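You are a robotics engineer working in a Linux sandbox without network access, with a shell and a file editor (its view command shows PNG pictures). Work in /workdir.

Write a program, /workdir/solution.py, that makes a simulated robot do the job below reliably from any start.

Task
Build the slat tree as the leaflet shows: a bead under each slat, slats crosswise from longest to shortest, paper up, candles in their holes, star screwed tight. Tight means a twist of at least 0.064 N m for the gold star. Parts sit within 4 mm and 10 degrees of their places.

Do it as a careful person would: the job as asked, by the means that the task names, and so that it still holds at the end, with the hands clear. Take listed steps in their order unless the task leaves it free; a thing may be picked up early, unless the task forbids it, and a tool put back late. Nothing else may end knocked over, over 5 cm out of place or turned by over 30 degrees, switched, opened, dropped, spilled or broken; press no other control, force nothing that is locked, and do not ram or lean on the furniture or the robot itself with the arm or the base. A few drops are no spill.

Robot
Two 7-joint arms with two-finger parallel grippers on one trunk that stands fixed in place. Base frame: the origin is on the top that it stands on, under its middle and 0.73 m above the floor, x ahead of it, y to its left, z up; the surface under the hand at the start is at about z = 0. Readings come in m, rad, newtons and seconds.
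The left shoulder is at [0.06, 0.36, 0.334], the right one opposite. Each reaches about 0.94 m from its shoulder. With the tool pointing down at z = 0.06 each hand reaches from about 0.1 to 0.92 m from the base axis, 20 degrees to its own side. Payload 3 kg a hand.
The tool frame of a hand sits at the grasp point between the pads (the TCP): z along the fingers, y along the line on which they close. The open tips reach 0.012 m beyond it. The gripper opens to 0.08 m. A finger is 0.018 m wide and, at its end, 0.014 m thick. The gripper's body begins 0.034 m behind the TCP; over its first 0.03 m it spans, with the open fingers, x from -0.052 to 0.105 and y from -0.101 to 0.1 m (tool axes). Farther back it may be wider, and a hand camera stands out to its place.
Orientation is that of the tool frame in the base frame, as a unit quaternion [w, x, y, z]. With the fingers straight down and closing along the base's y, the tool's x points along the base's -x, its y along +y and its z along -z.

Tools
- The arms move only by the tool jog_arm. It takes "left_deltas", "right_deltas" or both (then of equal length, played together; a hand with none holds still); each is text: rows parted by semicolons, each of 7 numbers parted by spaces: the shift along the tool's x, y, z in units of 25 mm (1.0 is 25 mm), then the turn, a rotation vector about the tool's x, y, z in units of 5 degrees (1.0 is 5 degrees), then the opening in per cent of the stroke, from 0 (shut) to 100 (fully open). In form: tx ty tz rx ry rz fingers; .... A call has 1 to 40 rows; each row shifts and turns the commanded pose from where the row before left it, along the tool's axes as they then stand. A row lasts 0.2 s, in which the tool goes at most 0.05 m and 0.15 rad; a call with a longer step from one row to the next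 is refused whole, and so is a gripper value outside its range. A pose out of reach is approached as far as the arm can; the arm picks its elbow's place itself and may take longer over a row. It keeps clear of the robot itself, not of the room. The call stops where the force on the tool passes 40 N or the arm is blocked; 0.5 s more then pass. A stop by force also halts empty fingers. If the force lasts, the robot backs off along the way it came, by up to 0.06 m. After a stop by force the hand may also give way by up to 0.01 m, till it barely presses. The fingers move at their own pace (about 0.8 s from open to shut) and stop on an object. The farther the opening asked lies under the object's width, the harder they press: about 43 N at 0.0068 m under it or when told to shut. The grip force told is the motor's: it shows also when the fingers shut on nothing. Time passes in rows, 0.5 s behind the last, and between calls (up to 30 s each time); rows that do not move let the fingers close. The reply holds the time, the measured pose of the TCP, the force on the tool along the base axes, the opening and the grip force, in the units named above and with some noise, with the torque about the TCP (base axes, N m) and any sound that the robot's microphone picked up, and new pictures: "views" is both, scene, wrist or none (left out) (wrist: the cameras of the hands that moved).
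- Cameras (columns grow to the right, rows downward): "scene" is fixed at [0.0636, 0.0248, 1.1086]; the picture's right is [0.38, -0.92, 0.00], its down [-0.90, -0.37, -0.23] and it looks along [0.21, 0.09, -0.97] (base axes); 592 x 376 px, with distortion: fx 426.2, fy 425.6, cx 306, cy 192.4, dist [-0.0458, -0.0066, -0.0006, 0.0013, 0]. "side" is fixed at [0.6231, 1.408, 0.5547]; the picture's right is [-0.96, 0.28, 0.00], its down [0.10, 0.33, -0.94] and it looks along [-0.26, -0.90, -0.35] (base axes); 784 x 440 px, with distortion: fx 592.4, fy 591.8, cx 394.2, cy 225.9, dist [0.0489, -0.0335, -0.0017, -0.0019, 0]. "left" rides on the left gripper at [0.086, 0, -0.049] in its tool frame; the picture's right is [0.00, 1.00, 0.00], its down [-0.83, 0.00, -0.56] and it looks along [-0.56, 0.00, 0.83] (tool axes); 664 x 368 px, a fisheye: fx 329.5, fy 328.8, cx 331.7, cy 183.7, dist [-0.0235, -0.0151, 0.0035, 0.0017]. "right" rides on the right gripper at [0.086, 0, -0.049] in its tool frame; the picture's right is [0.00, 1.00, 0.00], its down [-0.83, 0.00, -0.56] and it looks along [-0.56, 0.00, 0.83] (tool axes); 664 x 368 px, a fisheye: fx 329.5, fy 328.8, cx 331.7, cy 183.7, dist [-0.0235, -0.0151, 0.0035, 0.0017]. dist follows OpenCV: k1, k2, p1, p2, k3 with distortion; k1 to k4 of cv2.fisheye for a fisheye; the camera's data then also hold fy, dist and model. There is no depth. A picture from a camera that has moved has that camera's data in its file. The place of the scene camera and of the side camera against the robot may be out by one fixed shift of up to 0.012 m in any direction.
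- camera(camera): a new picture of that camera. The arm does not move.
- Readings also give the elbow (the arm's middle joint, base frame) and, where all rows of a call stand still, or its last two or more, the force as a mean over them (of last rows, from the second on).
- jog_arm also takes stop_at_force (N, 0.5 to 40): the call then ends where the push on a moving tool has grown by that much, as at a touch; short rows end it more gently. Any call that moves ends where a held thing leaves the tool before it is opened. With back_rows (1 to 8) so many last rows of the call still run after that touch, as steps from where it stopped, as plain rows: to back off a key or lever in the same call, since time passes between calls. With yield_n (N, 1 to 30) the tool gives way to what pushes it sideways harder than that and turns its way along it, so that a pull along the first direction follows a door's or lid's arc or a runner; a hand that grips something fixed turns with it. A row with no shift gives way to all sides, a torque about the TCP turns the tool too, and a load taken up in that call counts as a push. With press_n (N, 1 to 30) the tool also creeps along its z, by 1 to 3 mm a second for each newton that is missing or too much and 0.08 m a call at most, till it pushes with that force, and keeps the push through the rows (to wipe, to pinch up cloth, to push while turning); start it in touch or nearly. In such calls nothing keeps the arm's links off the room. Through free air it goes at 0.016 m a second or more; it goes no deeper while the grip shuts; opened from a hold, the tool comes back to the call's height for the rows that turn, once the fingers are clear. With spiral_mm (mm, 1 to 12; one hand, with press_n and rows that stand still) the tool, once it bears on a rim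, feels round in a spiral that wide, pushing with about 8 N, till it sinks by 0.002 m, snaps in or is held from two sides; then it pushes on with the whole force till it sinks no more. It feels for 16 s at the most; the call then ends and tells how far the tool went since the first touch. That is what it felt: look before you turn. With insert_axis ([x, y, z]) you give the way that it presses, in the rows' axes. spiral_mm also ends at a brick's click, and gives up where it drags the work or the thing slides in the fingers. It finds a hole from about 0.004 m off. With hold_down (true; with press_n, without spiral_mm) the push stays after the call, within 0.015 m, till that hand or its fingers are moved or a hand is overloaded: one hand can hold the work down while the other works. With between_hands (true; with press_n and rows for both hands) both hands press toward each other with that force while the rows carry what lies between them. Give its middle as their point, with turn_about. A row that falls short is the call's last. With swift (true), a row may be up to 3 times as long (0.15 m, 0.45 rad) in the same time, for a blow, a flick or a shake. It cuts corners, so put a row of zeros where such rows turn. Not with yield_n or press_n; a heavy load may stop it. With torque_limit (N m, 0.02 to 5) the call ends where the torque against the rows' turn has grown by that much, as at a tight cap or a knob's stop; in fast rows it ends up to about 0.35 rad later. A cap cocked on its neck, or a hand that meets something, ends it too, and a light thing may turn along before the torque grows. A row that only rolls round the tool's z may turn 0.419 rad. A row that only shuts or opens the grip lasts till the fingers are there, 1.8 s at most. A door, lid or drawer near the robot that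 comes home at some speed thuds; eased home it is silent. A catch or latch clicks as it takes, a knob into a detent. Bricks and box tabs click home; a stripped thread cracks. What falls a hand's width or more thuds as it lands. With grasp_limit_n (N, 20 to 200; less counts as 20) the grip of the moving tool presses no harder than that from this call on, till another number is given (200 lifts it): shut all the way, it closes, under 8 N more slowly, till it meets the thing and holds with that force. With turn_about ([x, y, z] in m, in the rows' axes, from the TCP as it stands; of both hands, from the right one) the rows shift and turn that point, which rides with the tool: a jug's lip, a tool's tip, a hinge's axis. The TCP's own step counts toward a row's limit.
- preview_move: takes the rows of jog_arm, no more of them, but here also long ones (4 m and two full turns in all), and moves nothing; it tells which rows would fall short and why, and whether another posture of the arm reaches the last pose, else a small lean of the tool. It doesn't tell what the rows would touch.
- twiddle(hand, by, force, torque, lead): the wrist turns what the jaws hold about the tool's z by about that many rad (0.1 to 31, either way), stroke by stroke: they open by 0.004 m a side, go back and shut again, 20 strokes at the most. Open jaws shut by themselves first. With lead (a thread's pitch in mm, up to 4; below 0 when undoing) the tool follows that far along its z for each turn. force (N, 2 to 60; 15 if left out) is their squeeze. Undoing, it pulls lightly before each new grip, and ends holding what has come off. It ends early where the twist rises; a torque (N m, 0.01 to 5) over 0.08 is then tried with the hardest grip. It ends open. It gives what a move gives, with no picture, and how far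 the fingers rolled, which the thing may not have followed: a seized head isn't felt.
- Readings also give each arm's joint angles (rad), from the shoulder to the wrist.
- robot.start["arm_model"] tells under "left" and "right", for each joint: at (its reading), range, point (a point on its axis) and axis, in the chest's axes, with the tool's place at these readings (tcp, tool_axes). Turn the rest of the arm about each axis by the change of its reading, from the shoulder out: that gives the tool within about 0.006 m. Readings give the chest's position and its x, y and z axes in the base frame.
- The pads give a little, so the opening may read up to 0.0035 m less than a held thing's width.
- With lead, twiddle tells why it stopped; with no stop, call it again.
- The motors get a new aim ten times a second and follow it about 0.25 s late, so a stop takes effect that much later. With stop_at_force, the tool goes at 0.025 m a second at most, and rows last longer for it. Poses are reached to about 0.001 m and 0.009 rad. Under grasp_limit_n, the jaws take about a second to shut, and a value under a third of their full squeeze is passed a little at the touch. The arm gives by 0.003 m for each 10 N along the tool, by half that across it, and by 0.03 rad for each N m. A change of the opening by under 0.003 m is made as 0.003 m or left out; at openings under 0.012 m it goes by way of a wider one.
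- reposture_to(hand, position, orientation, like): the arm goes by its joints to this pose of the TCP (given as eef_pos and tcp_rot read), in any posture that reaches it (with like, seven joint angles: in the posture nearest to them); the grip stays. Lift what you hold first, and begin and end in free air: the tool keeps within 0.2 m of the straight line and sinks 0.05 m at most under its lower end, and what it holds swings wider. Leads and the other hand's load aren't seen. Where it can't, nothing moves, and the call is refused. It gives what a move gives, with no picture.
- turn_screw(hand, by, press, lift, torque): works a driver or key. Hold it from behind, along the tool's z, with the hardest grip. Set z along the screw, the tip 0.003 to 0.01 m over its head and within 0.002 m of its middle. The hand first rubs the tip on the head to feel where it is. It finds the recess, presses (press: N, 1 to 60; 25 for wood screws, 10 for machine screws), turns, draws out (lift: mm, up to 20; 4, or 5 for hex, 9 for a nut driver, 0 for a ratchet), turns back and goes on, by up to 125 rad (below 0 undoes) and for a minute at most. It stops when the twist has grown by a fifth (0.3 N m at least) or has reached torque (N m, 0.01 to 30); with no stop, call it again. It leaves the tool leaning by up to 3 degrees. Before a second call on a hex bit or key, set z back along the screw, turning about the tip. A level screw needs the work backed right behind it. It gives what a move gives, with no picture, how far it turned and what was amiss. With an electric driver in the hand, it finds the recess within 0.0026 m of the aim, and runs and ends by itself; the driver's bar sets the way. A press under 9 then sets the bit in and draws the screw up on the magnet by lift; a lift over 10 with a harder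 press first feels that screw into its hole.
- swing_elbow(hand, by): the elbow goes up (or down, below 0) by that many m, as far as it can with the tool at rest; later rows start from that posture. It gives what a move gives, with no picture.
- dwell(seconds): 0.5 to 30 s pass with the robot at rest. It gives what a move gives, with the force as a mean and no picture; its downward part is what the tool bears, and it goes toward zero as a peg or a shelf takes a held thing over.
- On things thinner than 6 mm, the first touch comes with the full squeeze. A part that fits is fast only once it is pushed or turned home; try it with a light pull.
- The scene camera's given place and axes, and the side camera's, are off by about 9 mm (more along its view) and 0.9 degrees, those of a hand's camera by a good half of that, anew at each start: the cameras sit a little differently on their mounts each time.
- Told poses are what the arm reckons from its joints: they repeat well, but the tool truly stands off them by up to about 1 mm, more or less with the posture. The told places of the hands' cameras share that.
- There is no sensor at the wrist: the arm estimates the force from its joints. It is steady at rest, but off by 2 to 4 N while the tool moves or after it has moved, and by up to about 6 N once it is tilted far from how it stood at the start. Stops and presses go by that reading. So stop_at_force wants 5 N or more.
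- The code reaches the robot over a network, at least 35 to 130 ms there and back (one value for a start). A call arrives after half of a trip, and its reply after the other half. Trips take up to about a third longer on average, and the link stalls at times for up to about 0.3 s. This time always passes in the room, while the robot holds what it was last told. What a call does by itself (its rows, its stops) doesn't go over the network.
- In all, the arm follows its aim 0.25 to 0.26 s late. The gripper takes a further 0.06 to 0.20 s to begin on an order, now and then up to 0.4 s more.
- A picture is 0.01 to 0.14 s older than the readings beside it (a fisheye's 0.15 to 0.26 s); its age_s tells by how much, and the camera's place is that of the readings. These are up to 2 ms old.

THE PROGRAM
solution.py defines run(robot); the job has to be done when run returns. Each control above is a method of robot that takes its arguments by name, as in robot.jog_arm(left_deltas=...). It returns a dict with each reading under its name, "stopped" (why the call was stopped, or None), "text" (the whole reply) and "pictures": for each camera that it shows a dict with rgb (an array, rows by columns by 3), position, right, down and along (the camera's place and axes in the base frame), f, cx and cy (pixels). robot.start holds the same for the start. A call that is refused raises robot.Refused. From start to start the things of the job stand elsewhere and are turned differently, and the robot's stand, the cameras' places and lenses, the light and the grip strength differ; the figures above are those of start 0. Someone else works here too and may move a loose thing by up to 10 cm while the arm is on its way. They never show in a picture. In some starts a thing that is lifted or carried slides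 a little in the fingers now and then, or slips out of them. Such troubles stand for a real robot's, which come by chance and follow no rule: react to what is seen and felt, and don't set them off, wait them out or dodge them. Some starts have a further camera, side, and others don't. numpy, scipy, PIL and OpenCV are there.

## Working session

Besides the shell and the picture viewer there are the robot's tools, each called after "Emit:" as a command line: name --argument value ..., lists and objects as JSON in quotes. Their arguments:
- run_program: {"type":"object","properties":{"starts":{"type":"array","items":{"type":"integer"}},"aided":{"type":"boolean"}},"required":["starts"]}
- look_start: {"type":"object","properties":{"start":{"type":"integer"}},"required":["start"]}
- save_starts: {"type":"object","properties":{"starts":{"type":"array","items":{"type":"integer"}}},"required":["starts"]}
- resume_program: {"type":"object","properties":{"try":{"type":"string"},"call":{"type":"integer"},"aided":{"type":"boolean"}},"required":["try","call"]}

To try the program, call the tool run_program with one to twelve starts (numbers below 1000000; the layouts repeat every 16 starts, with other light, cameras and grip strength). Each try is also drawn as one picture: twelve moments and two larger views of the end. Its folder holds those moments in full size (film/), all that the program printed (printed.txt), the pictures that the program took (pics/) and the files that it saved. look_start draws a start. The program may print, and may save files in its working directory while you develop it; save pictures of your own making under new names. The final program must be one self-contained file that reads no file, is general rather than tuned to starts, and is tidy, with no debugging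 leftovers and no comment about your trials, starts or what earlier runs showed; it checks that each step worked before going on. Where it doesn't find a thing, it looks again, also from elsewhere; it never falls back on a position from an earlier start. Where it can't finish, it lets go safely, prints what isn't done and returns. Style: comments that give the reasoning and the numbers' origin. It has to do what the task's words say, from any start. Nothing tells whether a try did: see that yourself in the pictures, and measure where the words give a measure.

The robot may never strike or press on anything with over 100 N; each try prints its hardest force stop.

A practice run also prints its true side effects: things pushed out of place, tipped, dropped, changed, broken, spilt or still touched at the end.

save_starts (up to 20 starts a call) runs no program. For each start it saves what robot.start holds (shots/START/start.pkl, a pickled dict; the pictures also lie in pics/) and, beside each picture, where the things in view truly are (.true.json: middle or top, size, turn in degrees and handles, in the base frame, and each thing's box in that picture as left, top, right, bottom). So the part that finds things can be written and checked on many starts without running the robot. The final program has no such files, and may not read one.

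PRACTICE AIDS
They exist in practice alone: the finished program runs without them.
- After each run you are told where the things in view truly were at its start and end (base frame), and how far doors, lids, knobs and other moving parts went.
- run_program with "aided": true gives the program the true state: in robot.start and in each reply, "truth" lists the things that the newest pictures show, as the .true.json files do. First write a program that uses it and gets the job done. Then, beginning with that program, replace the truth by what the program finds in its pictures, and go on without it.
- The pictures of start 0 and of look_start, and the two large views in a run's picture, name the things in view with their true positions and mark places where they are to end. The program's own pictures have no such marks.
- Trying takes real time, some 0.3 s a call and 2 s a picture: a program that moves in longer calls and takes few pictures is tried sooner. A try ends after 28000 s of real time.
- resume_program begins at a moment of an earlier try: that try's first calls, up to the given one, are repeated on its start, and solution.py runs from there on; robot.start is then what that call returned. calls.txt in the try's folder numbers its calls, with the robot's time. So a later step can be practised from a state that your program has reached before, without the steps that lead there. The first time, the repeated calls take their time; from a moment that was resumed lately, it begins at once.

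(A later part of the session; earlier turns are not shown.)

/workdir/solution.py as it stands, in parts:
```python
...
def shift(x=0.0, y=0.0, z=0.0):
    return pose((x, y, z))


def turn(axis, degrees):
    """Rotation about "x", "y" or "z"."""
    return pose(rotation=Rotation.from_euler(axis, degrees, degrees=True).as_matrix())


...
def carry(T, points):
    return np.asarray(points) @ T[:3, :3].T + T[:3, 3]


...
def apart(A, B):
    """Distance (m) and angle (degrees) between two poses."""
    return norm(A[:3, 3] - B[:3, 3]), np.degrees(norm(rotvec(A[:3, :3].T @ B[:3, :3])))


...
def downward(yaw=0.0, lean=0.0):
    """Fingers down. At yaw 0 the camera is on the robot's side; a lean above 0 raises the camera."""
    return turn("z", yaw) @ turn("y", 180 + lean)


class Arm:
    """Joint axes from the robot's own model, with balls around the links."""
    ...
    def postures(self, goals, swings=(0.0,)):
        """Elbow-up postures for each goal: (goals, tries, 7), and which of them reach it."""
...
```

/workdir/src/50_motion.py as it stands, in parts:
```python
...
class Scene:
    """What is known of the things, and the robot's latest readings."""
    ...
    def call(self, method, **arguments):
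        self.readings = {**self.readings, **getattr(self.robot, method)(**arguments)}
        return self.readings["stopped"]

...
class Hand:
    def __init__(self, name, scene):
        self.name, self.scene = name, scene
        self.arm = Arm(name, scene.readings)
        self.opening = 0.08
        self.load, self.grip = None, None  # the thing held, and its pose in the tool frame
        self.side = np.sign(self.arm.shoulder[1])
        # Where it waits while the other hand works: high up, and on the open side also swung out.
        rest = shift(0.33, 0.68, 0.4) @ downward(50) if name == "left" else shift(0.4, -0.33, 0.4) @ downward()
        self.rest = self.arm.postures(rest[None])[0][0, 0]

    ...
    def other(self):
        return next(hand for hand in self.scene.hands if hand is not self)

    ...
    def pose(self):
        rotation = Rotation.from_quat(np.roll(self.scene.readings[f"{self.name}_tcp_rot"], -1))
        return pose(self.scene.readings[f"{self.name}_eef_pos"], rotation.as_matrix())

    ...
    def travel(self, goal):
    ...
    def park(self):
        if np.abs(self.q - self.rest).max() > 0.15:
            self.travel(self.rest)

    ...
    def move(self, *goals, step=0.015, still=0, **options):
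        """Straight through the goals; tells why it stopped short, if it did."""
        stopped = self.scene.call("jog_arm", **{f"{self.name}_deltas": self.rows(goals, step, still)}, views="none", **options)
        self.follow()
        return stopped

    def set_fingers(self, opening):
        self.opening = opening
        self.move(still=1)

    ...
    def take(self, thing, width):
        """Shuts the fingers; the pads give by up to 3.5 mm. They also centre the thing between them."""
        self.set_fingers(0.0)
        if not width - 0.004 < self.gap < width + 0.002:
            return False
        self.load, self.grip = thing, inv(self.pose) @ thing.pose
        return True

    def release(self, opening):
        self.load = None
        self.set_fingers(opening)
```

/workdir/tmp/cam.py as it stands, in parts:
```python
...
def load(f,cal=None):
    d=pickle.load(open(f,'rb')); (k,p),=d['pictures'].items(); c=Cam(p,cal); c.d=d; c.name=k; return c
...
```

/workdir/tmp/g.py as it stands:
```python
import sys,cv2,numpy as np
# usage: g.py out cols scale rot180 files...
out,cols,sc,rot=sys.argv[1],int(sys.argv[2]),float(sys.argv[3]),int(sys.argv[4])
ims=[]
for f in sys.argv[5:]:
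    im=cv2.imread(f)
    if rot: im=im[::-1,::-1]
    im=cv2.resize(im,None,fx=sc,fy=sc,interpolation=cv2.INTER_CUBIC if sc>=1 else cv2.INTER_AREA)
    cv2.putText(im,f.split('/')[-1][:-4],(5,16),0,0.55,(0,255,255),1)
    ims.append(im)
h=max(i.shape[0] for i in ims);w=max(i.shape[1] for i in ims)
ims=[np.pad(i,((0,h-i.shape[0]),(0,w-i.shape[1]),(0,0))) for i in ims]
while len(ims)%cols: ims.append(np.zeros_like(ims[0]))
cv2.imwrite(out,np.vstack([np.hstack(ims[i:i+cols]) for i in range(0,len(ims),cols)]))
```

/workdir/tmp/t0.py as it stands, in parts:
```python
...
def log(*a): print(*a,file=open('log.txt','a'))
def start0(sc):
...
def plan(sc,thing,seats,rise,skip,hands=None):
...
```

```bash
cd /workdir && python3 - <<'E'
s=open('src/50_motion.py').read()
s=s.replace("shift(0.33, 0.68, 0.4) @ downward(50)","shift(-0.24, 0.74, 0.42) @ downward(128)")
open('src/50_motion.py','w').write(s)
E
cat >> tmp/t0.py <<'E'
N=[0]
def snap(sc,cam,name,wait=True):
    if wait: sc.call('dwell',seconds=0.5)
    r=sc.robot.camera(camera=cam); r['things']=[(t.name,t.pose) for t in sc.things]
    pickle.dump(r,open('%s.pkl'%name,'wb')); cv2.imwrite('%s.png'%name,r['pictures'][cam]['rgb'][:,:,::-1])
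def st(h,what,goal=None):
    r=h.scene.readings
    log('  ',h.name[0],what,'t=%.1f'%r['clock'],'at',h.pose[:3,3]*1000,'' if goal is None else ('err',np.round((h.pose[:3,3]-goal[:3,3])*1000,1),round(apart(h.pose,goal)[1],2)),'F',r[h.name+'_force'],'T',r[h.name+'_wrist_torque'],'gap',h.gap,r['stopped'] or '',r.get('heard',''))
def pick(sc,hand,thing,p,name):
    hand.other.park(); hand.set_fingers(thing.opening); hand.travel(p.posture); st(hand,'hover',p.high); snap(sc,hand.name,name+'_a')
    hand.move(p.tool,stop_at_force=10); st(hand,'down',p.tool)
    ok=hand.take(thing,thing.width); st(hand,'take %s'%ok)
    hand.move(p.high); st(hand,'lift',p.high); snap(sc,hand.name,name+'_b')
E
cat > tmp/t1.py <<'E'
def run(robot):
    sc=Scene(robot); foot,rack,beads,slats,candles,star=start0(sc)
    L,R=sc.hands
    for h,p,yaw,lean,n in [(R,(.4,-.3,.4),0,-40,'r0'),(R,(.35,-.2,.45),-70,-30,'r1'),(R,(.33,-.1,.45),-110,-30,'r2'),(R,(.4,-.33,.4),0,0,'r3'),(L,(.4,.5,.4),60,-20,'r4'),(L,(.2,.7,.45),110,-30,'r5'),(L,(.0,.75,.45),150,-30,'r6')]:
        q,ok=h.arm.postures((shift(*p)@downward(yaw,lean))[None]); log(n,ok)
        try: h.travel(q[0,0]); snap(sc,h.name,n)
        except Trouble as e: log(e)
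    for k in range(6):
        for thing,seats,z in ((beads[k],[turn('z',a) for a in range(0,360,30)],.0435),(slats[k],[turn('z',a+90*(k+1)) for a in (0,180)],.057)):
            name=('b' if thing is beads[k] else 's')+str(k)
            low=max(.18,z+.027*k+.004)
            hand,p,put=plan(sc,thing,np.array([foot.pose@shift(0,0,low)@s for s in seats]),.245-low,[foot])
            pick(sc,hand,thing,p,name)
            hand.travel(put.posture); st(hand,'over',put.high)
            if name[0]=='s': hand.move(put.high@shift(0,.045,0))
            snap(sc,hand.name,name+'_c')
            hand.move(shift(0,0,-.02)@put.high); st(hand,'above',shift(0,0,-.02)@put.high)
            hand.move(put.tool,stop_at_force=6); st(hand,'thread',put.tool)
            hand.release(thing.opening); st(hand,'release')
            thing.pose=foot.pose@shift(0,0,z+.027*k)@turn('z',90*(k+1))
            hand.move(put.high); snap(sc,hand.name,name+'_d')
    log('built')
E
cat src/*.py tmp/t0.py tmp/t1.py > solution.py
```

```text
(no output)
```

Emit:
run_program --starts '[0]'

```text
start 0: the program crashed; ended at 140 s after 94 calls; force stops 0; side effects: none; picture: runs/008_start0/film.png
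truly, at the start (base frame, m): red spacer bead middle [0.317, 0.059, 0.017], turned -56.0 degrees; longest tree slat middle [0.374, 0.5, 0.015], turned -90.0 degrees; red spacer bead middle [0.173, 0.044, 0.012], turned 54.0 degrees; extra long tree slat middle [0.173, 0.491, 0.013], turned 82.0 degrees; red spacer bead middle [0.389, 0.136, 0.017], turned 84.0 degrees; long tree slat middle [0.439, 0.49, 0.015], turned -90.0 degrees; red spacer bead middle [0.175, 0.149, 0.013], turned -88.0 degrees; medium tree slat middle [0.322, 0.551, 0.015], turned -97.0 degrees; red spacer bead middle [0.25, -0.069, 0.017], turned -70.0 degrees; short tree slat middle [0.265, -0.199, 0.015], turned 127.0 degrees; red spacer bead middle [0.48, 0.111, 0.017], turned -25.0 degrees; shortest tree slat middle [0.53, 0.531, 0.015], turned 132.0 degrees; wooden peg candle middle [0.404, 0.07, 0.034], turned -90.0 degrees; wooden peg candle middle [0.404, 0.028, 0.034], turned -90.0 degrees; wooden peg candle middle [0.404, -0.014, 0.034], turned -90.0 degrees; wooden peg candle middle [0.404, -0.056, 0.034], turned -90.0 degrees
truly, at the end (base frame, m): red spacer bead middle [0.36, 0.23, 0.079], turned -86.0 degrees; longest tree slat middle [0.359, 0.23, 0.066], turned -90.0 degrees; red spacer bead middle [0.173, 0.044, 0.012], turned 54.0 degrees; extra long tree slat middle [0.159, 0.506, 0.006], turned 96.0 degrees; red spacer bead middle [0.358, 0.23, 0.052], turned 85.0 degrees; long tree slat middle [0.439, 0.49, 0.015], turned -90.0 degrees; red spacer bead middle [0.175, 0.149, 0.013], turned -88.0 degrees; medium tree slat middle [0.322, 0.551, 0.015], turned -97.0 degrees; red spacer bead middle [0.25, -0.069, 0.017], turned -70.0 degrees; short tree slat middle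 [0.265, -0.199, 0.015], turned 127.0 degrees; red spacer bead middle [0.48, 0.111, 0.017], turned -25.0 degrees; shortest tree slat middle [0.53, 0.531, 0.015], turned 132.0 degrees; wooden peg candle middle [0.404, 0.07, 0.034], turned -90.0 degrees; wooden peg candle middle [0.404, 0.028, 0.034], turned -90.0 degrees; wooden peg candle middle [0.404, -0.014, 0.034], turned -90.0 degrees; wooden peg candle middle [0.404, -0.056, 0.034], turned -90.0 degrees
Traceback (most recent call last):
  File "solution.py", line 665, in run
    pick(sc,hand,thing,p,name)
    ~~~~^^^^^^^^^^^^^^^^^^^^^^
  File "solution.py", line 652, in pick
    hand.move(p.high); st(hand,'lift',p.high); snap(sc,hand.name,name+'_b')
    ~~~~~~~~~^^^^^^^^
  File "solution.py", line 587, in move
    self.follow()
    ~~~~~~~~~~~^^
  File "solution.py", line 600, in follow
    raise Trouble(f"the {lost.name} slipped out of the fingers")
<run_path>.Trouble: the 200 mm slat slipped out of the fingers
```

```bash
cd /workdir && cat runs/008_start0/log.txt; python3 tmp/g.py tmp/a.png 3 0.9 0 runs/008_start0/{r0,r1,r2,r3,r4,r5,r6,s1_a,b1_c}.png
```

```text
r0 [[ True]]
r1 [[ True]]
r2 [[ True]]
r3 [[ True]]
r4 [[ True]]
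r5 [[ True]]
r6 [[ True]]
bead left n 0 pick 2.64 (0.00) put 1.47 yaw -45 -15 lean 0 [ 1.1131  0.1602 -0.4594  2.7137  0.2482  0.2924 -0.3648] 0.3s
bead right n 0 pick 2.19 (0.00) put 0.81 yaw -45 15 lean 0 [ 1.034   0.5215 -0.0512  2.0459  0.0469  0.5752  1.7356] 0.3s
   r hover t=40.1 at [390.2 134.6  82.8] ('err', array([-0.2,  0. ,  0.3]), np.float64(0.35)) F [0.2, 0.2, 1.0] T [0.05, -0.07, 0.02] gap 0.044  
   r down t=44.3 at [390.5 134.8  22.2] ('err', array([ 0.1,  0.2, -0.3]), np.float64(0.24)) F [1.2, -0.2, 0.3] T [0.08, 0.02, -0.03] gap 0.044  
   r take True t=45.8 at [390.6 134.9  22.4]  F [1.1, -0.2, 0.5] T [0.06, 0.03, -0.04] gap 0.0291  
   r lift t=47.3 at [389.9 133.9  82.5] ('err', array([-0.5, -0.7,  0. ]), np.float64(0.24)) F [0.7, 0.3, 1.1] T [-0.03, -0.03, 0.01] gap 0.0291  
   r over t=52.6 at [361.5 230.1 260.3] ('err', array([-0.2, -0.1,  0.3]), np.float64(0.24)) F [1.4, -0.2, 0.3] T [0.01, 0.01, 0.05] gap 0.0291  
   r above t=54.8 at [361.4 231.  239.5] ('err', array([-0.3,  0.8, -0.5]), np.float64(0.13)) F [2.2, 0.8, 0.2] T [-0.09, 0.14, -0.01] gap 0.0291  
   r thread t=57.1 at [362.1 229.7 194.8] ('err', array([ 0.4, -0.5, -0.2]), np.float64(0.18)) F [-0.6, 0.6, 1.1] T [0.05, 0.03, 0.03] gap 0.0291  
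   r release t=58.1 at [362.3 229.7 195.9]  F [0.6, -0.7, 0.9] T [-0.01, -0.05, 0.04] gap 0.044  thud
230 mm slat left n 0 pick 2.55 (0.00) put 1.53 yaw -90 -90 lean 0 [-0.3983  0.0276  0.0005  2.9023  0.0001  0.2116 -1.9689] 0.3s
   l hover t=72.4 at [374.6 491.9  82.6] ('err', array([ 0.6, -0.1,  0.1]), np.float64(0.16)) F [-0.4, -0.9, 2.1] T [0.07, 0.22, 0.08] gap 0.044  thud
   l down t=76.6 at [373.1 491.7  21.9] ('err', array([-0.9, -0.3, -0.6]), np.float64(0.26)) F [1.5, -0.4, -1.0] T [-0.15, 0.46, 0.12] gap 0.044  thud
   l take True t=78.0 at [373.2 491.8  22.1]  F [0.8, -1.3, 0.0] T [0.04, 0.39, 0.08] gap 0.0292  thud
   l lift t=79.6 at [373.4 492.4  82.3] ('err', array([-0.6,  0.4, -0.2]), np.float64(0.26)) F [0.3, -0.7, 0.6] T [-0.04, 0.19, -0.08] gap 0.0292  thud
   l over t=84.3 at [359.7 221.7 261.6] ('err', array([-0.1,  0. ,  0.1]), np.float64(0.3)) F [1.2, -1.3, -0.8] T [0.08, 0.21, -0.02] gap 0.0292  thud
   l above t=88.2 at [359.3 221.8 241.9] ('err', array([-0.5,  0.1,  0.4]), np.float64(0.44)) F [1.2, -0.2, -0.4] T [0.03, 0.16, 0.1] gap 0.0292  thud
   l thread t=90.6 at [359.2 221.7 196.7] ('err', array([-0.6,  0. ,  0.2]), np.float64(0.23)) F [0.9, -1.2, 0.3] T [0.13, 0.07, 0.09] gap 0.0292  thud
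   l release t=91.6 at [359.2 221.7 196.7]  F [0.9, -0.9, 0.6] T [0.11, 0.07, 0.1] gap 0.0444  thud
bead left n 0 pick 2.12 (0.00) put 1.23 yaw 30 -90 lean 0 [0.8591 0.1332 0.     2.731  0.     0.2773 1.3826] 0.2s
bead right n 0 pick 1.86 (0.00) put 0.81 yaw 30 0 lean 0 [ 1.0187  0.3155  0.      2.4158 -0.      0.4103  0.4952] 0.2s
   r hover t=105.0 at [318.4  60.2  82.4] ('err', array([-0.3,  0.2, -0.1]), np.float64(0.31)) F [1.0, -0.6, -1.6] T [0.01, -0.01, -0.08] gap 0.044  thud
   r down t=109.2 at [318.6  59.6  22.2] ('err', array([-0.1, -0.4, -0.3]), np.float64(0.37)) F [0.1, -0.7, -0.1] T [0.08, -0.09, -0.04] gap 0.044  thud
   r take True t=110.4 at [318.6  59.2  22.1]  F [0.4, -0.8, 0.1] T [0.08, -0.07, -0.05] gap 0.0291  thud
   r lift t=112.0 at [319.2  60.5  82.9] ('err', array([0.5, 0.5, 0.4]), np.float64(0.5)) F [1.5, 0.3, 2.0] T [-0.07, 0.0, -0.04] gap 0.0291  thud
   r over t=116.6 at [361.3 230.2 259.6] ('err', array([-0.5,  0.5, -0.4]), np.float64(0.38)) F [1.1, 0.6, 0.1] T [-0.06, 0.08, -0.02] gap 0.0291  thud
   r above t=118.7 at [362.5 229.4 240.2] ('err', array([ 0.7, -0.3,  0.2]), np.float64(0.49)) F [0.2, 0.5, -0.4] T [-0.1, -0.07, 0.0] gap 0.0291  thud
   r thread t=121.1 at [361.8 229.6 194.2] ('err', array([ 0. , -0.1, -0.8]), np.float64(0.58)) F [1.1, 1.1, -1.2] T [-0.18, -0.01, -0.01] gap 0.0291  thud
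   r release t=122.1 at [361.6 229.8 194.6]  F [0.5, 1.1, -1.6] T [-0.11, -0.07, 0.06] gap 0.044  thud
200 mm slat left n 0 pick 5.44 (2.67) put 0.90 yaw 71 0 lean 42 [-1.1588 -0.03   -0.0634  2.9589  0.3869  0.9208 -0.2223] 0.2s
   l hover t=132.7 at [160.3 509.2  81.5] ('err', array([ 0.7, -0.6, -0.2]), np.float64(0.18)) F [0.4, -1.6, 0.7] T [0.04, 0.33, 0.17] gap 0.0444  thud
   l down t=136.8 at [172.6 508.1  23.3] ('err', array([-0.4,  0.1,  0.1]), np.float64(0.05)) F [0.5, -1.2, 1.4] T [0.16, -0.03, 0.21] gap 0.0444  thud
   l take True t=138.3 at [172.3 507.9  23.1]  F [0.4, -1.9, 0.9] T [0.2, -0.06, 0.19] gap 0.0292  thud
```

View /workdir/tmp/a.png

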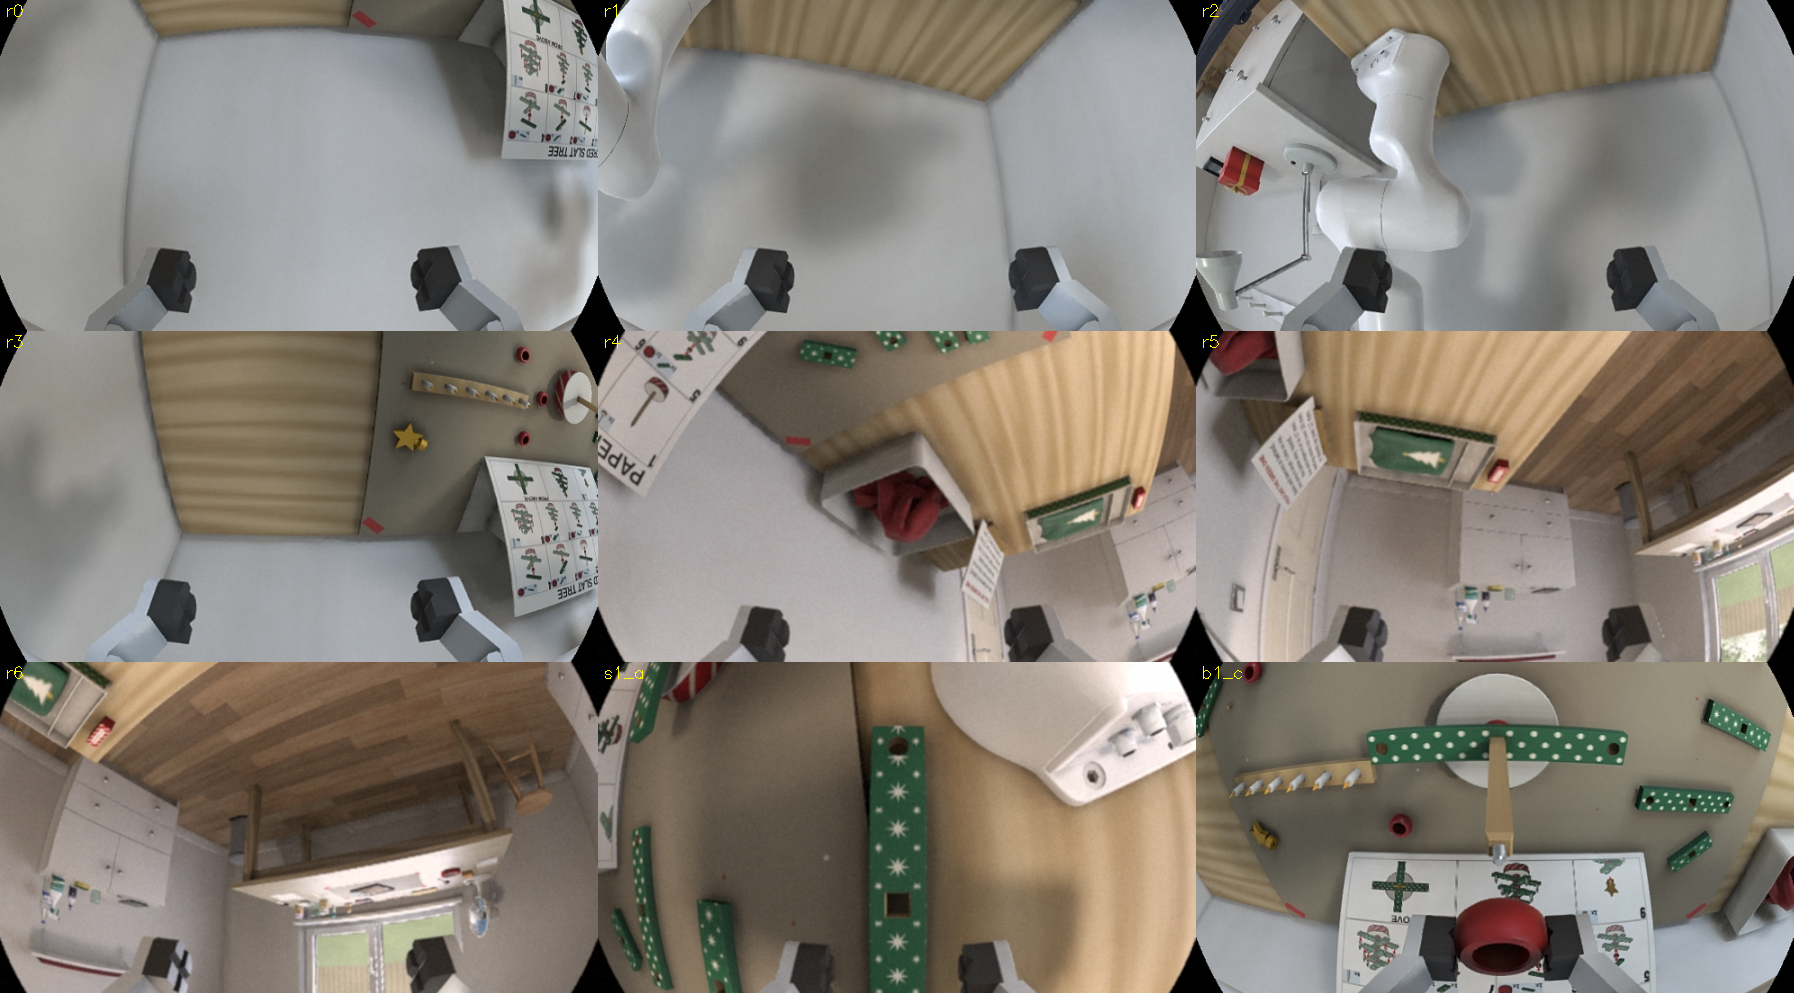

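```bash
cd /workdir && tail -5 runs/008_start0/calls.txt | cut -c1-600; cat runs/008_start0/printed.txt | tail -5; ls runs/008_start0/film | tail -3
```

```text
90 133.7 s dwell
91 133.8 s camera
92 136.8 s jog_arm
93 138.3 s jog_arm
94 139.8 s jog_arm
    self.follow()
    ~~~~~~~~~~~^^
  File "solution.py", line 600, in follow
    raise Trouble(f"the {lost.name} slipped out of the fingers")
<run_path>.Trouble: the 200 mm slat slipped out of the fingers
09_117s.png
10_133s.png
11_140s.png
```

```bash
cd /workdir && python3 - <<'E'
import cv2,numpy as np
a=cv2.imread('runs/008_start0/r4.png')[240:,150:520]; b=cv2.imread('runs/004_start0/fl040.png')[240:,150:520]; c=cv2.imread('runs/008_start0/b1_c.png')[240:,150:520]; d=cv2.imread('runs/008_start0/r3.png')[240:,150:520]
im=np.vstack([np.hstack([a,b]),np.hstack([c,d])]); im=(255*(im/255.)**.6).astype(np.uint8)
cv2.imwrite('tmp/a.png',cv2.resize(im,None,fx=2.4,fy=2.4,interpolation=cv2.INTER_CUBIC))
E
```

```text
(no output)
```

View /workdir/tmp/a.png

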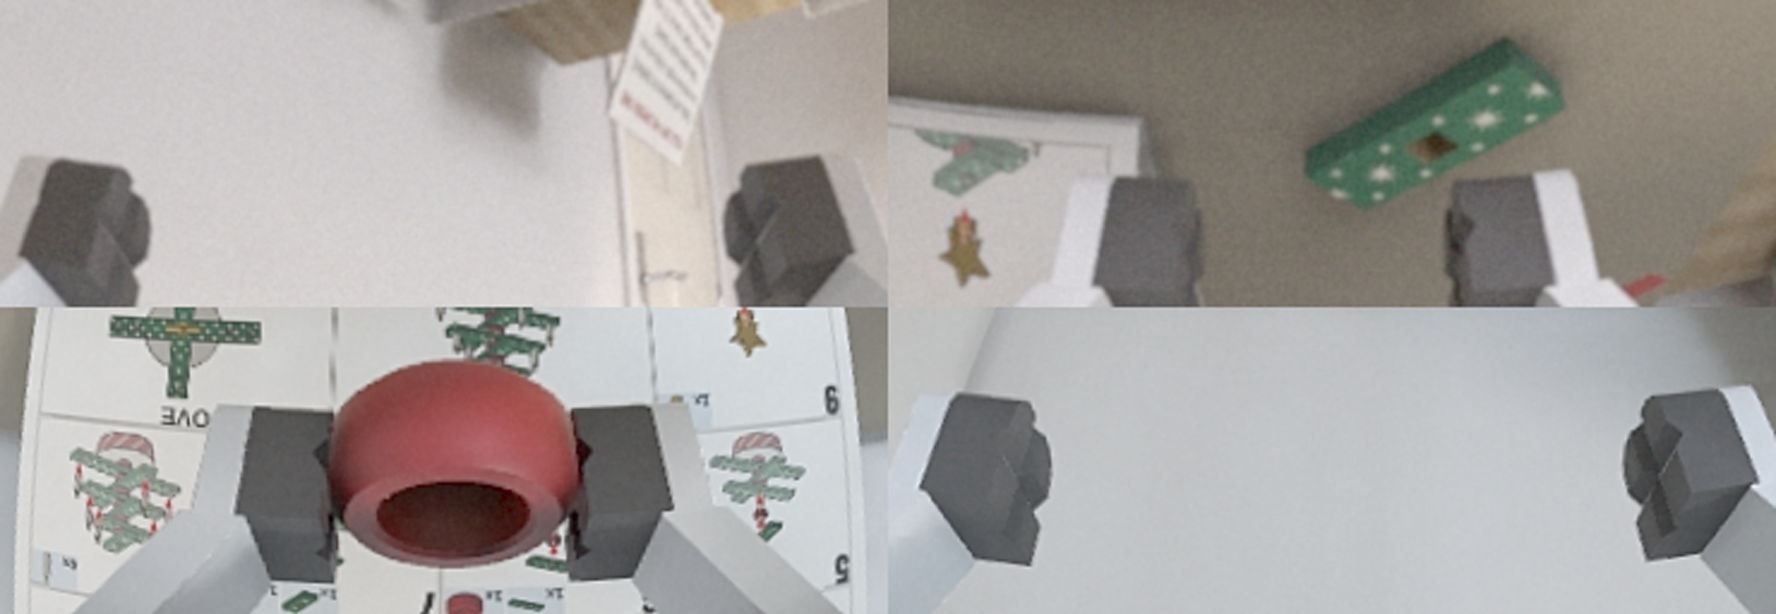

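```bash
cd /workdir && python3 - <<'E'
s=open('src/50_motion.py').read()
s=s.replace("self.readings = {**self.readings, **getattr(self.robot, method)(**arguments)}","self.readings = getattr(self.robot, method)(**arguments)")
s=s.replace("Arm(name, scene.readings)","Arm(name, scene.robot.start)")
open('src/50_motion.py','w').write(s)
E
cat >> tmp/t0.py <<'E'
def resumed(robot):
    if 'arm_model' not in robot.start:
        robot.start['arm_model']=pickle.load(open('/workdir/shots/0/start.pkl','rb'))['arm_model']
    sc=Scene(robot)
    for h in sc.hands: h.opening=0 if robot.start[h.name+'_gripper_force']>5 else h.gap
    return sc
E
cat > tmp/t1.py <<'E'
def run(robot):
    log('arm_model' in robot.start)
    sc=resumed(robot); foot,rack,beads,slats,candles,star=start0(sc)
    L,R=sc.hands
    snap(sc,'left','p0'); snap(sc,'side','q0')
    for i in range(1,5):
        L.move(shift(-.003,0,.015)@L.pose); st(L,'lift'); snap(sc,'left','p%d'%i)
    snap(sc,'side','q4')
E
cat src/*.py tmp/t0.py tmp/t1.py > solution.py
```

```text
(no output)
```

Emit:
resume_program --try "008_start0" --call 93

```text
start 0: the program ran to its end; ended at 151 s after 18 calls; force stops 0; side effects: none; picture: runs/009_start0/film.png
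truly, at the start (base frame, m): red spacer bead middle [0.317, 0.059, 0.017], turned -56.0 degrees; longest tree slat middle [0.374, 0.5, 0.015], turned -90.0 degrees; red spacer bead middle [0.173, 0.044, 0.012], turned 54.0 degrees; extra long tree slat middle [0.173, 0.491, 0.013], turned 82.0 degrees; red spacer bead middle [0.389, 0.136, 0.017], turned 84.0 degrees; long tree slat middle [0.439, 0.49, 0.015], turned -90.0 degrees; red spacer bead middle [0.175, 0.149, 0.013], turned -88.0 degrees; medium tree slat middle [0.322, 0.551, 0.015], turned -97.0 degrees; red spacer bead middle [0.25, -0.069, 0.017], turned -70.0 degrees; short tree slat middle [0.265, -0.199, 0.015], turned 127.0 degrees; red spacer bead middle [0.48, 0.111, 0.017], turned -25.0 degrees; shortest tree slat middle [0.53, 0.531, 0.015], turned 132.0 degrees; wooden peg candle middle [0.404, 0.07, 0.034], turned -90.0 degrees; wooden peg candle middle [0.404, 0.028, 0.034], turned -90.0 degrees; wooden peg candle middle [0.404, -0.014, 0.034], turned -90.0 degrees; wooden peg candle middle [0.404, -0.056, 0.034], turned -90.0 degrees
truly, at the end (base frame, m): red spacer bead middle [0.36, 0.23, 0.079], turned -86.0 degrees; longest tree slat middle [0.359, 0.23, 0.066], turned -90.0 degrees; red spacer bead middle [0.173, 0.044, 0.012], turned 54.0 degrees; extra long tree slat middle [0.159, 0.5, 0.006], turned 84.0 degrees; red spacer bead middle [0.358, 0.23, 0.052], turned 85.0 degrees; long tree slat middle [0.439, 0.49, 0.015], turned -90.0 degrees; red spacer bead middle [0.175, 0.149, 0.013], turned -88.0 degrees; medium tree slat middle [0.322, 0.551, 0.015], turned -97.0 degrees; red spacer bead middle [0.25, -0.069, 0.017], turned -70.0 degrees; short tree slat middle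 [0.265, -0.199, 0.015], turned 127.0 degrees; red spacer bead middle [0.48, 0.111, 0.017], turned -25.0 degrees; shortest tree slat middle [0.53, 0.531, 0.015], turned 132.0 degrees; wooden peg candle middle [0.404, 0.07, 0.034], turned -90.0 degrees; wooden peg candle middle [0.404, 0.028, 0.034], turned -90.0 degrees; wooden peg candle middle [0.404, -0.014, 0.034], turned -90.0 degrees; wooden peg candle middle [0.404, -0.056, 0.034], turned -90.0 degrees
```

```bash
cd /workdir && cat runs/009_start0/log.txt; python3 tmp/g.py tmp/a.png 3 0.7 0 runs/009_start0/{p0,p1,p2,p3,p4,q0}.png
```

```text
True
   l lift t=141.7 at [169.9 508.6  38.6]  F [0.2, -1.9, -0.2] T [0.03, 0.0, -0.14] gap 0.0292  
   l lift t=143.8 at [166.2 509.6  52.3]  F [2.9, 3.3, -6.1] T [0.66, -0.06, -0.05] gap 0.0292  
   l lift t=146.0 at [163.8 507.7  66.6]  F [0.0, -3.1, -8.1] T [1.15, -0.08, 0.08] gap 0.0291  
   l lift t=148.2 at [160.9 508.8  83. ]  F [0.1, -1.3, 1.3] T [0.18, 0.08, 0.05] gap 0.0 stopped in row 2 (left hand): the held thing left the tool; the commanded pose is now the measured one 
```

View /workdir/tmp/a.png

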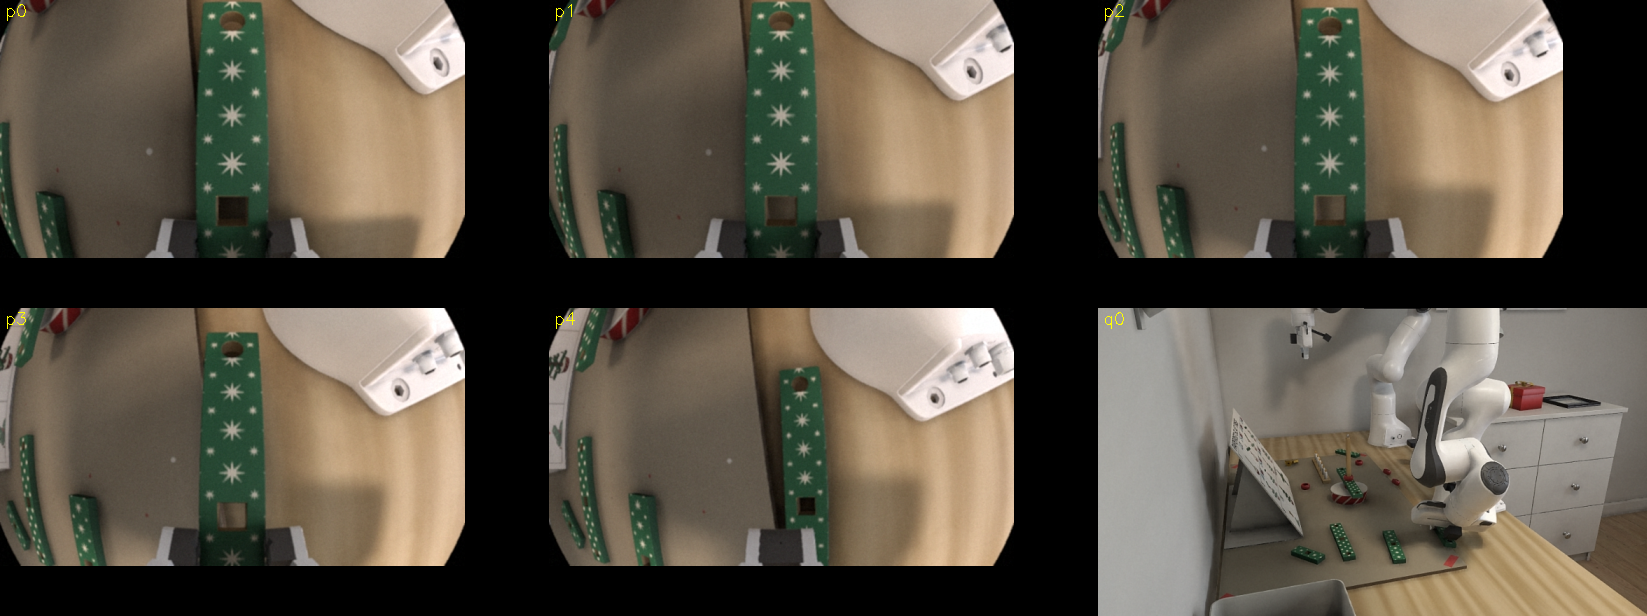

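```bash
cd /workdir && cat > tmp/t1.py <<'E'
def run(robot):
    sc=resumed(robot); foot,rack,beads,slats,candles,star=start0(sc)
    L,R=sc.hands
    s=slats[1]; g=inv(L.pose)@s.pose; T0=L.pose
    def end(): return carry(L.pose@g,[[-.1,.015,.006],[-.1,.015,-.006]])*1000
    log(end())
    L.move(shift(0,0,.012)@T0); 
    L.move(shift(0.03,0,.012)@T0); st(L,'out')
    for z in (.012,.025,.04,.06,.08,.1):
        A=shift(0.03,0,z)@T0
        L.move(A); st(L,'z')
        L.move(shift(-.055,0,0)@A,stop_at_force=5,step=.002); st(L,'probe'); log(end())
        L.move(A)
    snap(sc,'left','p0')
E
cat src/*.py tmp/t0.py tmp/t1.py > solution.py
```

```text
(no output)
```

Emit:
resume_program --try "008_start0" --call 93

```text
start 0: the program ran to its end; ended at 178 s after 22 calls; force stops 0; side effects: st slat1 is still touched; picture: runs/010_start0/film.png
truly, at the start (base frame, m): red spacer bead middle [0.317, 0.059, 0.017], turned -56.0 degrees; longest tree slat middle [0.374, 0.5, 0.015], turned -90.0 degrees; red spacer bead middle [0.173, 0.044, 0.012], turned 54.0 degrees; extra long tree slat middle [0.173, 0.491, 0.013], turned 82.0 degrees; red spacer bead middle [0.389, 0.136, 0.017], turned 84.0 degrees; long tree slat middle [0.439, 0.49, 0.015], turned -90.0 degrees; red spacer bead middle [0.175, 0.149, 0.013], turned -88.0 degrees; medium tree slat middle [0.322, 0.551, 0.015], turned -97.0 degrees; red spacer bead middle [0.25, -0.069, 0.017], turned -70.0 degrees; short tree slat middle [0.265, -0.199, 0.015], turned 127.0 degrees; red spacer bead middle [0.48, 0.111, 0.017], turned -25.0 degrees; shortest tree slat middle [0.53, 0.531, 0.015], turned 132.0 degrees; wooden peg candle middle [0.404, 0.07, 0.034], turned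 -90.0 degrees; wooden peg candle middle [0.404, 0.028, 0.034], turned -90.0 degrees; wooden peg candle middle [0.404, -0.014, 0.034], turned -90.0 degrees; wooden peg candle middle [0.404, -0.056, 0.034], turned -90.0 degrees
truly, at the end (base frame, m): red spacer bead middle [0.36, 0.23, 0.079], turned -86.0 degrees; longest tree slat middle [0.359, 0.23, 0.066], turned -90.0 degrees; red spacer bead middle [0.173, 0.044, 0.012], turned 54.0 degrees; extra long tree slat middle [0.203, 0.49, 0.112], turned 82.0 degrees; red spacer bead middle [0.358, 0.23, 0.052], turned 85.0 degrees; long tree slat middle [0.439, 0.49, 0.015], turned -90.0 degrees; red spacer bead middle [0.175, 0.149, 0.013], turned -88.0 degrees; medium tree slat middle [0.322, 0.551, 0.015], turned -97.0 degrees; red spacer bead middle [0.25, -0.069, 0.017], turned -70.0 degrees; short tree slat middle [0.265, -0.199, 0.015], turned 127.0 degrees; red spacer bead middle [0.48, 0.111, 0.017], turned -25.0 degrees; shortest tree slat middle [0.53, 0.531, 0.015], turned 132.0 degrees; wooden peg candle middle [0.404, 0.07, 0.034], turned -90.0 degrees; wooden peg candle middle [0.404, 0.028, 0.034], turned -90.0 degrees; wooden peg candle middle [0.404, -0.014, 0.034], turned -90.0 degrees; wooden peg candle middle [0.404, -0.056, 0.034], turned -90.0 degrees
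```

```bash
cd /workdir && cat runs/010_start0/log.txt | cut -c1-220
```

```text
[[143.2728 394.1951  15.472 ]
 [145.9459 393.8194   3.7795]]
   l out t=140.1 at [202.9 508.4  34.9]  F [0.3, -0.1, 1.4] T [-0.1, -0.04, 0.15] gap 0.0292  
   l z t=140.8 at [202.8 508.3  34.9]  F [0.9, -0.7, 1.8] T [-0.02, -0.03, 0.08] gap 0.0292  
   l probe t=147.3 at [149.4 508.6  35.3]  F [0.9, -1.2, 1.7] T [0.31, 0.13, 0.2] gap 0.0292 stopped in row 28 (left hand): the force on the tool changed by as much as was asked; the commanded pose now lies on the row's 
[[121.8863 394.357   27.6614]
 [124.532  394.0539  15.9606]]
   l z t=149.5 at [202.2 507.4  47.5]  F [0.0, -2.0, 0.7] T [0.19, 0.39, 0.11] gap 0.0292  
   l probe t=153.2 at [176.2 509.9  48.5]  F [0.3, 3.1, 1.8] T [0.22, 0.28, -0.08] gap 0.0292 stopped in row 15 (left hand): the force on the tool changed by as much as was asked; the commanded pose now lies on the row's
[[146.3484 396.2583  40.674 ]
 [149.0085 395.9143  28.9776]]
   l z t=155.1 at [203.  508.1  63.4]  F [0.3, -0.6, 0.6] T [-0.01, 0.27, -0.11] gap 0.0292  
   l probe t=158.9 at [175.7 508.4  63.3]  F [0.8, 0.0, 0.5] T [0.21, 0.08, 0.04] gap 0.0292 stopped in row 16 (left hand): the force on the tool changed by as much as was asked; the commanded pose now lies on the row's 
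[[147.2858 394.4195  55.0598]
 [149.9529 394.151   43.363 ]]
   l z t=160.8 at [201.9 506.6  82.8]  F [0.6, -2.2, 0.5] T [0.12, 0.15, -0.19] gap 0.0292  
   l probe t=164.6 at [175.  511.3  83.2]  F [0.3, 3.1, 1.2] T [0.16, 0.26, -0.12] gap 0.0292 stopped in row 16 (left hand): the force on the tool changed by as much as was asked; the commanded pose now lies on the row's
[[145.5502 397.5928  74.8218]
 [148.2557 397.3029  63.1344]]
   l z t=166.6 at [202.  508.  103.3]  F [0.2, -2.0, 0.1] T [0.28, 0.15, -0.11] gap 0.0292  
   l probe t=170.3 at [176.2 509.9 102.9]  F [1.4, 4.4, 0.7] T [0.18, 0.27, -0.06] gap 0.0292 stopped in row 16 (left hand): the force on the tool changed by as much as was asked; the commanded pose now lies on the row's
[[146.9402 396.1687  94.1895]
 [149.6426 395.9184  82.5005]]
   l z t=172.3 at [201.9 507.7 122.6]  F [0.6, -1.1, -1.0] T [0.2, 0.26, -0.1] gap 0.0292  
   l probe t=176.0 at [175.6 509.5 124. ]  F [2.0, 1.0, 1.0] T [0.25, 0.2, 0.25] gap 0.0292 stopped in row 16 (left hand): the force on the tool changed by as much as was asked; the commanded pose now lies on the row's l
[[147.4779 395.4433 115.8134]
 [150.1343 395.179  104.1141]]
```

```bash
cd /workdir
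cat > tmp/t1.py <<'E'
def run(robot):
    sc=resumed(robot); foot,rack,beads,slats,candles,star=start0(sc)
    L,R=sc.hands
    s=slats[1]; g=inv(L.pose)@s.pose; T0=L.pose; B=np.array([.06,.36,0])
    def end():
        P=carry(L.pose@g,[[-.1,.015,0],[-.1,0,0],[-.1,-.015,0]])-B
        return 'r',np.round(norm(P[:,:2],axis=1),4),'bear',np.round(np.degrees(np.arctan2(P[:,1],P[:,0]))),'z',round(P[1,2],3),'j1',round(-np.degrees(L.q[0]))
    L.move(shift(0,0,.012)@T0); L.move(shift(0.03,0,.012)@T0); L.move(shift(0.06,0.03,.06)@T0)
    for b,a,z in [(45,45,.075),(22,22,.075),(0,0,.075),(0,0,.14),(22,60,.075),(45,85,.075),(70,70,.075),(90,90,.075),(90,130,.075)]:
        A=pose(B)@turn('z',b)@shift(.13,0,z)@turn('z',a-b)@shift(.1,0,0)@inv(g)
        L.move(A,step=.02)
        d=-.07*np.array([np.cos(np.radians(b)),np.sin(np.radians(b)),0])
        L.move(pose(d)@A,stop_at_force=5,step=.002); r=sc.readings; log(b,a,end(),r['left_force'],(r['stopped'] or '')[:50])
        L.move(A)
E
cat src/*.py tmp/t0.py tmp/t1.py > solution.py
```

```text
(no output)
```

Emit:
resume_program --try "008_start0" --call 93

```text
start 0: the program ran to its end; ended at 210 s after 30 calls; force stops 0; side effects: st slat1 is still touched; picture: runs/011_start0/film.png
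truly, at the start (base frame, m): red spacer bead middle [0.317, 0.059, 0.017], turned -56.0 degrees; longest tree slat middle [0.374, 0.5, 0.015], turned -90.0 degrees; red spacer bead middle [0.173, 0.044, 0.012], turned 54.0 degrees; extra long tree slat middle [0.173, 0.491, 0.013], turned 82.0 degrees; red spacer bead middle [0.389, 0.136, 0.017], turned 84.0 degrees; long tree slat middle [0.439, 0.49, 0.015], turned -90.0 degrees; red spacer bead middle [0.175, 0.149, 0.013], turned -88.0 degrees; medium tree slat middle [0.322, 0.551, 0.015], turned -97.0 degrees; red spacer bead middle [0.25, -0.069, 0.017], turned -70.0 degrees; short tree slat middle [0.265, -0.199, 0.015], turned 127.0 degrees; red spacer bead middle [0.48, 0.111, 0.017], turned -25.0 degrees; shortest tree slat middle [0.53, 0.531, 0.015], turned 132.0 degrees; wooden peg candle middle [0.404, 0.07, 0.034], turned -90.0 degrees; wooden peg candle middle [0.404, 0.028, 0.034], turned -90.0 degrees; wooden peg candle middle [0.404, -0.014, 0.034], turned -90.0 degrees; wooden peg candle middle [0.404, -0.056, 0.034], turned -90.0 degrees
truly, at the end (base frame, m): red spacer bead middle [0.36, 0.23, 0.079], turned -89.0 degrees; longest tree slat middle [0.359, 0.23, 0.066], turned -92.0 degrees; red spacer bead middle [0.173, 0.044, 0.012], turned 54.0 degrees; extra long tree slat middle [-0.005, 0.566, 0.073], turned 130.0 degrees; red spacer bead middle [0.358, 0.23, 0.052], turned 85.0 degrees; long tree slat middle [0.439, 0.49, 0.015], turned -90.0 degrees; red spacer bead middle [0.175, 0.149, 0.013], turned -88.0 degrees; medium tree slat middle [0.322, 0.551, 0.015], turned -97.0 degrees; red spacer bead middle [0.25, -0.069, 0.017], turned -70.0 degrees; short tree slat middle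 [0.265, -0.199, 0.015], turned 127.0 degrees; red spacer bead middle [0.48, 0.111, 0.017], turned -25.0 degrees; shortest tree slat middle [0.53, 0.531, 0.015], turned 132.0 degrees; wooden peg candle middle [0.404, 0.07, 0.034], turned -90.0 degrees; wooden peg candle middle [0.404, 0.028, 0.034], turned -90.0 degrees; wooden peg candle middle [0.404, -0.014, 0.034], turned -90.0 degrees; wooden peg candle middle [0.404, -0.056, 0.034], turned -90.0 degrees
```

```bash
cd /workdir && cat runs/011_start0/log.txt | cut -c1-220
```

```text
45 45 ('r', array([0.093 , 0.0918, 0.093 ]), 'bear', array([54., 45., 36.]), 'z', np.float64(0.075), 'j1', 49) [2.2, 0.2, 2.6] stopped in row 22 (left hand): the force on the to
22 22 ('r', array([0.0963, 0.0951, 0.0963]), 'bear', array([31., 22., 13.]), 'z', np.float64(0.074), 'j1', 36) [4.1, 0.5, 2.0] stopped in row 21 (left hand): the force on the to
0 0 ('r', array([0.0984, 0.0975, 0.0988]), 'bear', array([ 8., -0., -9.]), 'z', np.float64(0.075), 'j1', 25) [3.2, 0.3, 2.3] stopped in row 20 (left hand): the force on the to
0 0 ('r', array([0.0986, 0.0976, 0.0988]), 'bear', array([ 8., -0., -9.]), 'z', np.float64(0.139), 'j1', 22) [4.2, -0.7, 2.9] stopped in row 19 (left hand): the force on the to
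22 60 ('r', array([0.0937, 0.1026, 0.1127]), 'bear', array([28., 21., 15.]), 'z', np.float64(0.075), 'j1', 46) [3.1, -1.4, 0.9] stopped in row 18 (left hand): the force on the to
45 85 ('r', array([0.0901, 0.0994, 0.11  ]), 'bear', array([51., 44., 38.]), 'z', np.float64(0.074), 'j1', 57) [3.0, -2.1, 1.8] stopped in row 20 (left hand): the force on the to
70 70 ('r', array([0.0891, 0.0879, 0.0893]), 'bear', array([80., 70., 60.]), 'z', np.float64(0.075), 'j1', 55) [1.9, 0.0, 3.9] stopped in row 24 (left hand): the force on the to
90 90 ('r', array([0.0871, 0.0856, 0.0867]), 'bear', array([101.,  91.,  81.]), 'z', np.float64(0.074), 'j1', 64) [1.6, 0.5, 1.1] stopped in row 25 (left hand): the force on the to
90 130 ('r', array([0.0848, 0.0941, 0.1047]), 'bear', array([96., 89., 83.]), 'z', np.float64(0.076), 'j1', 77) [1.2, 0.6, -0.5] stopped in row 21 (left hand): the force on the to
```

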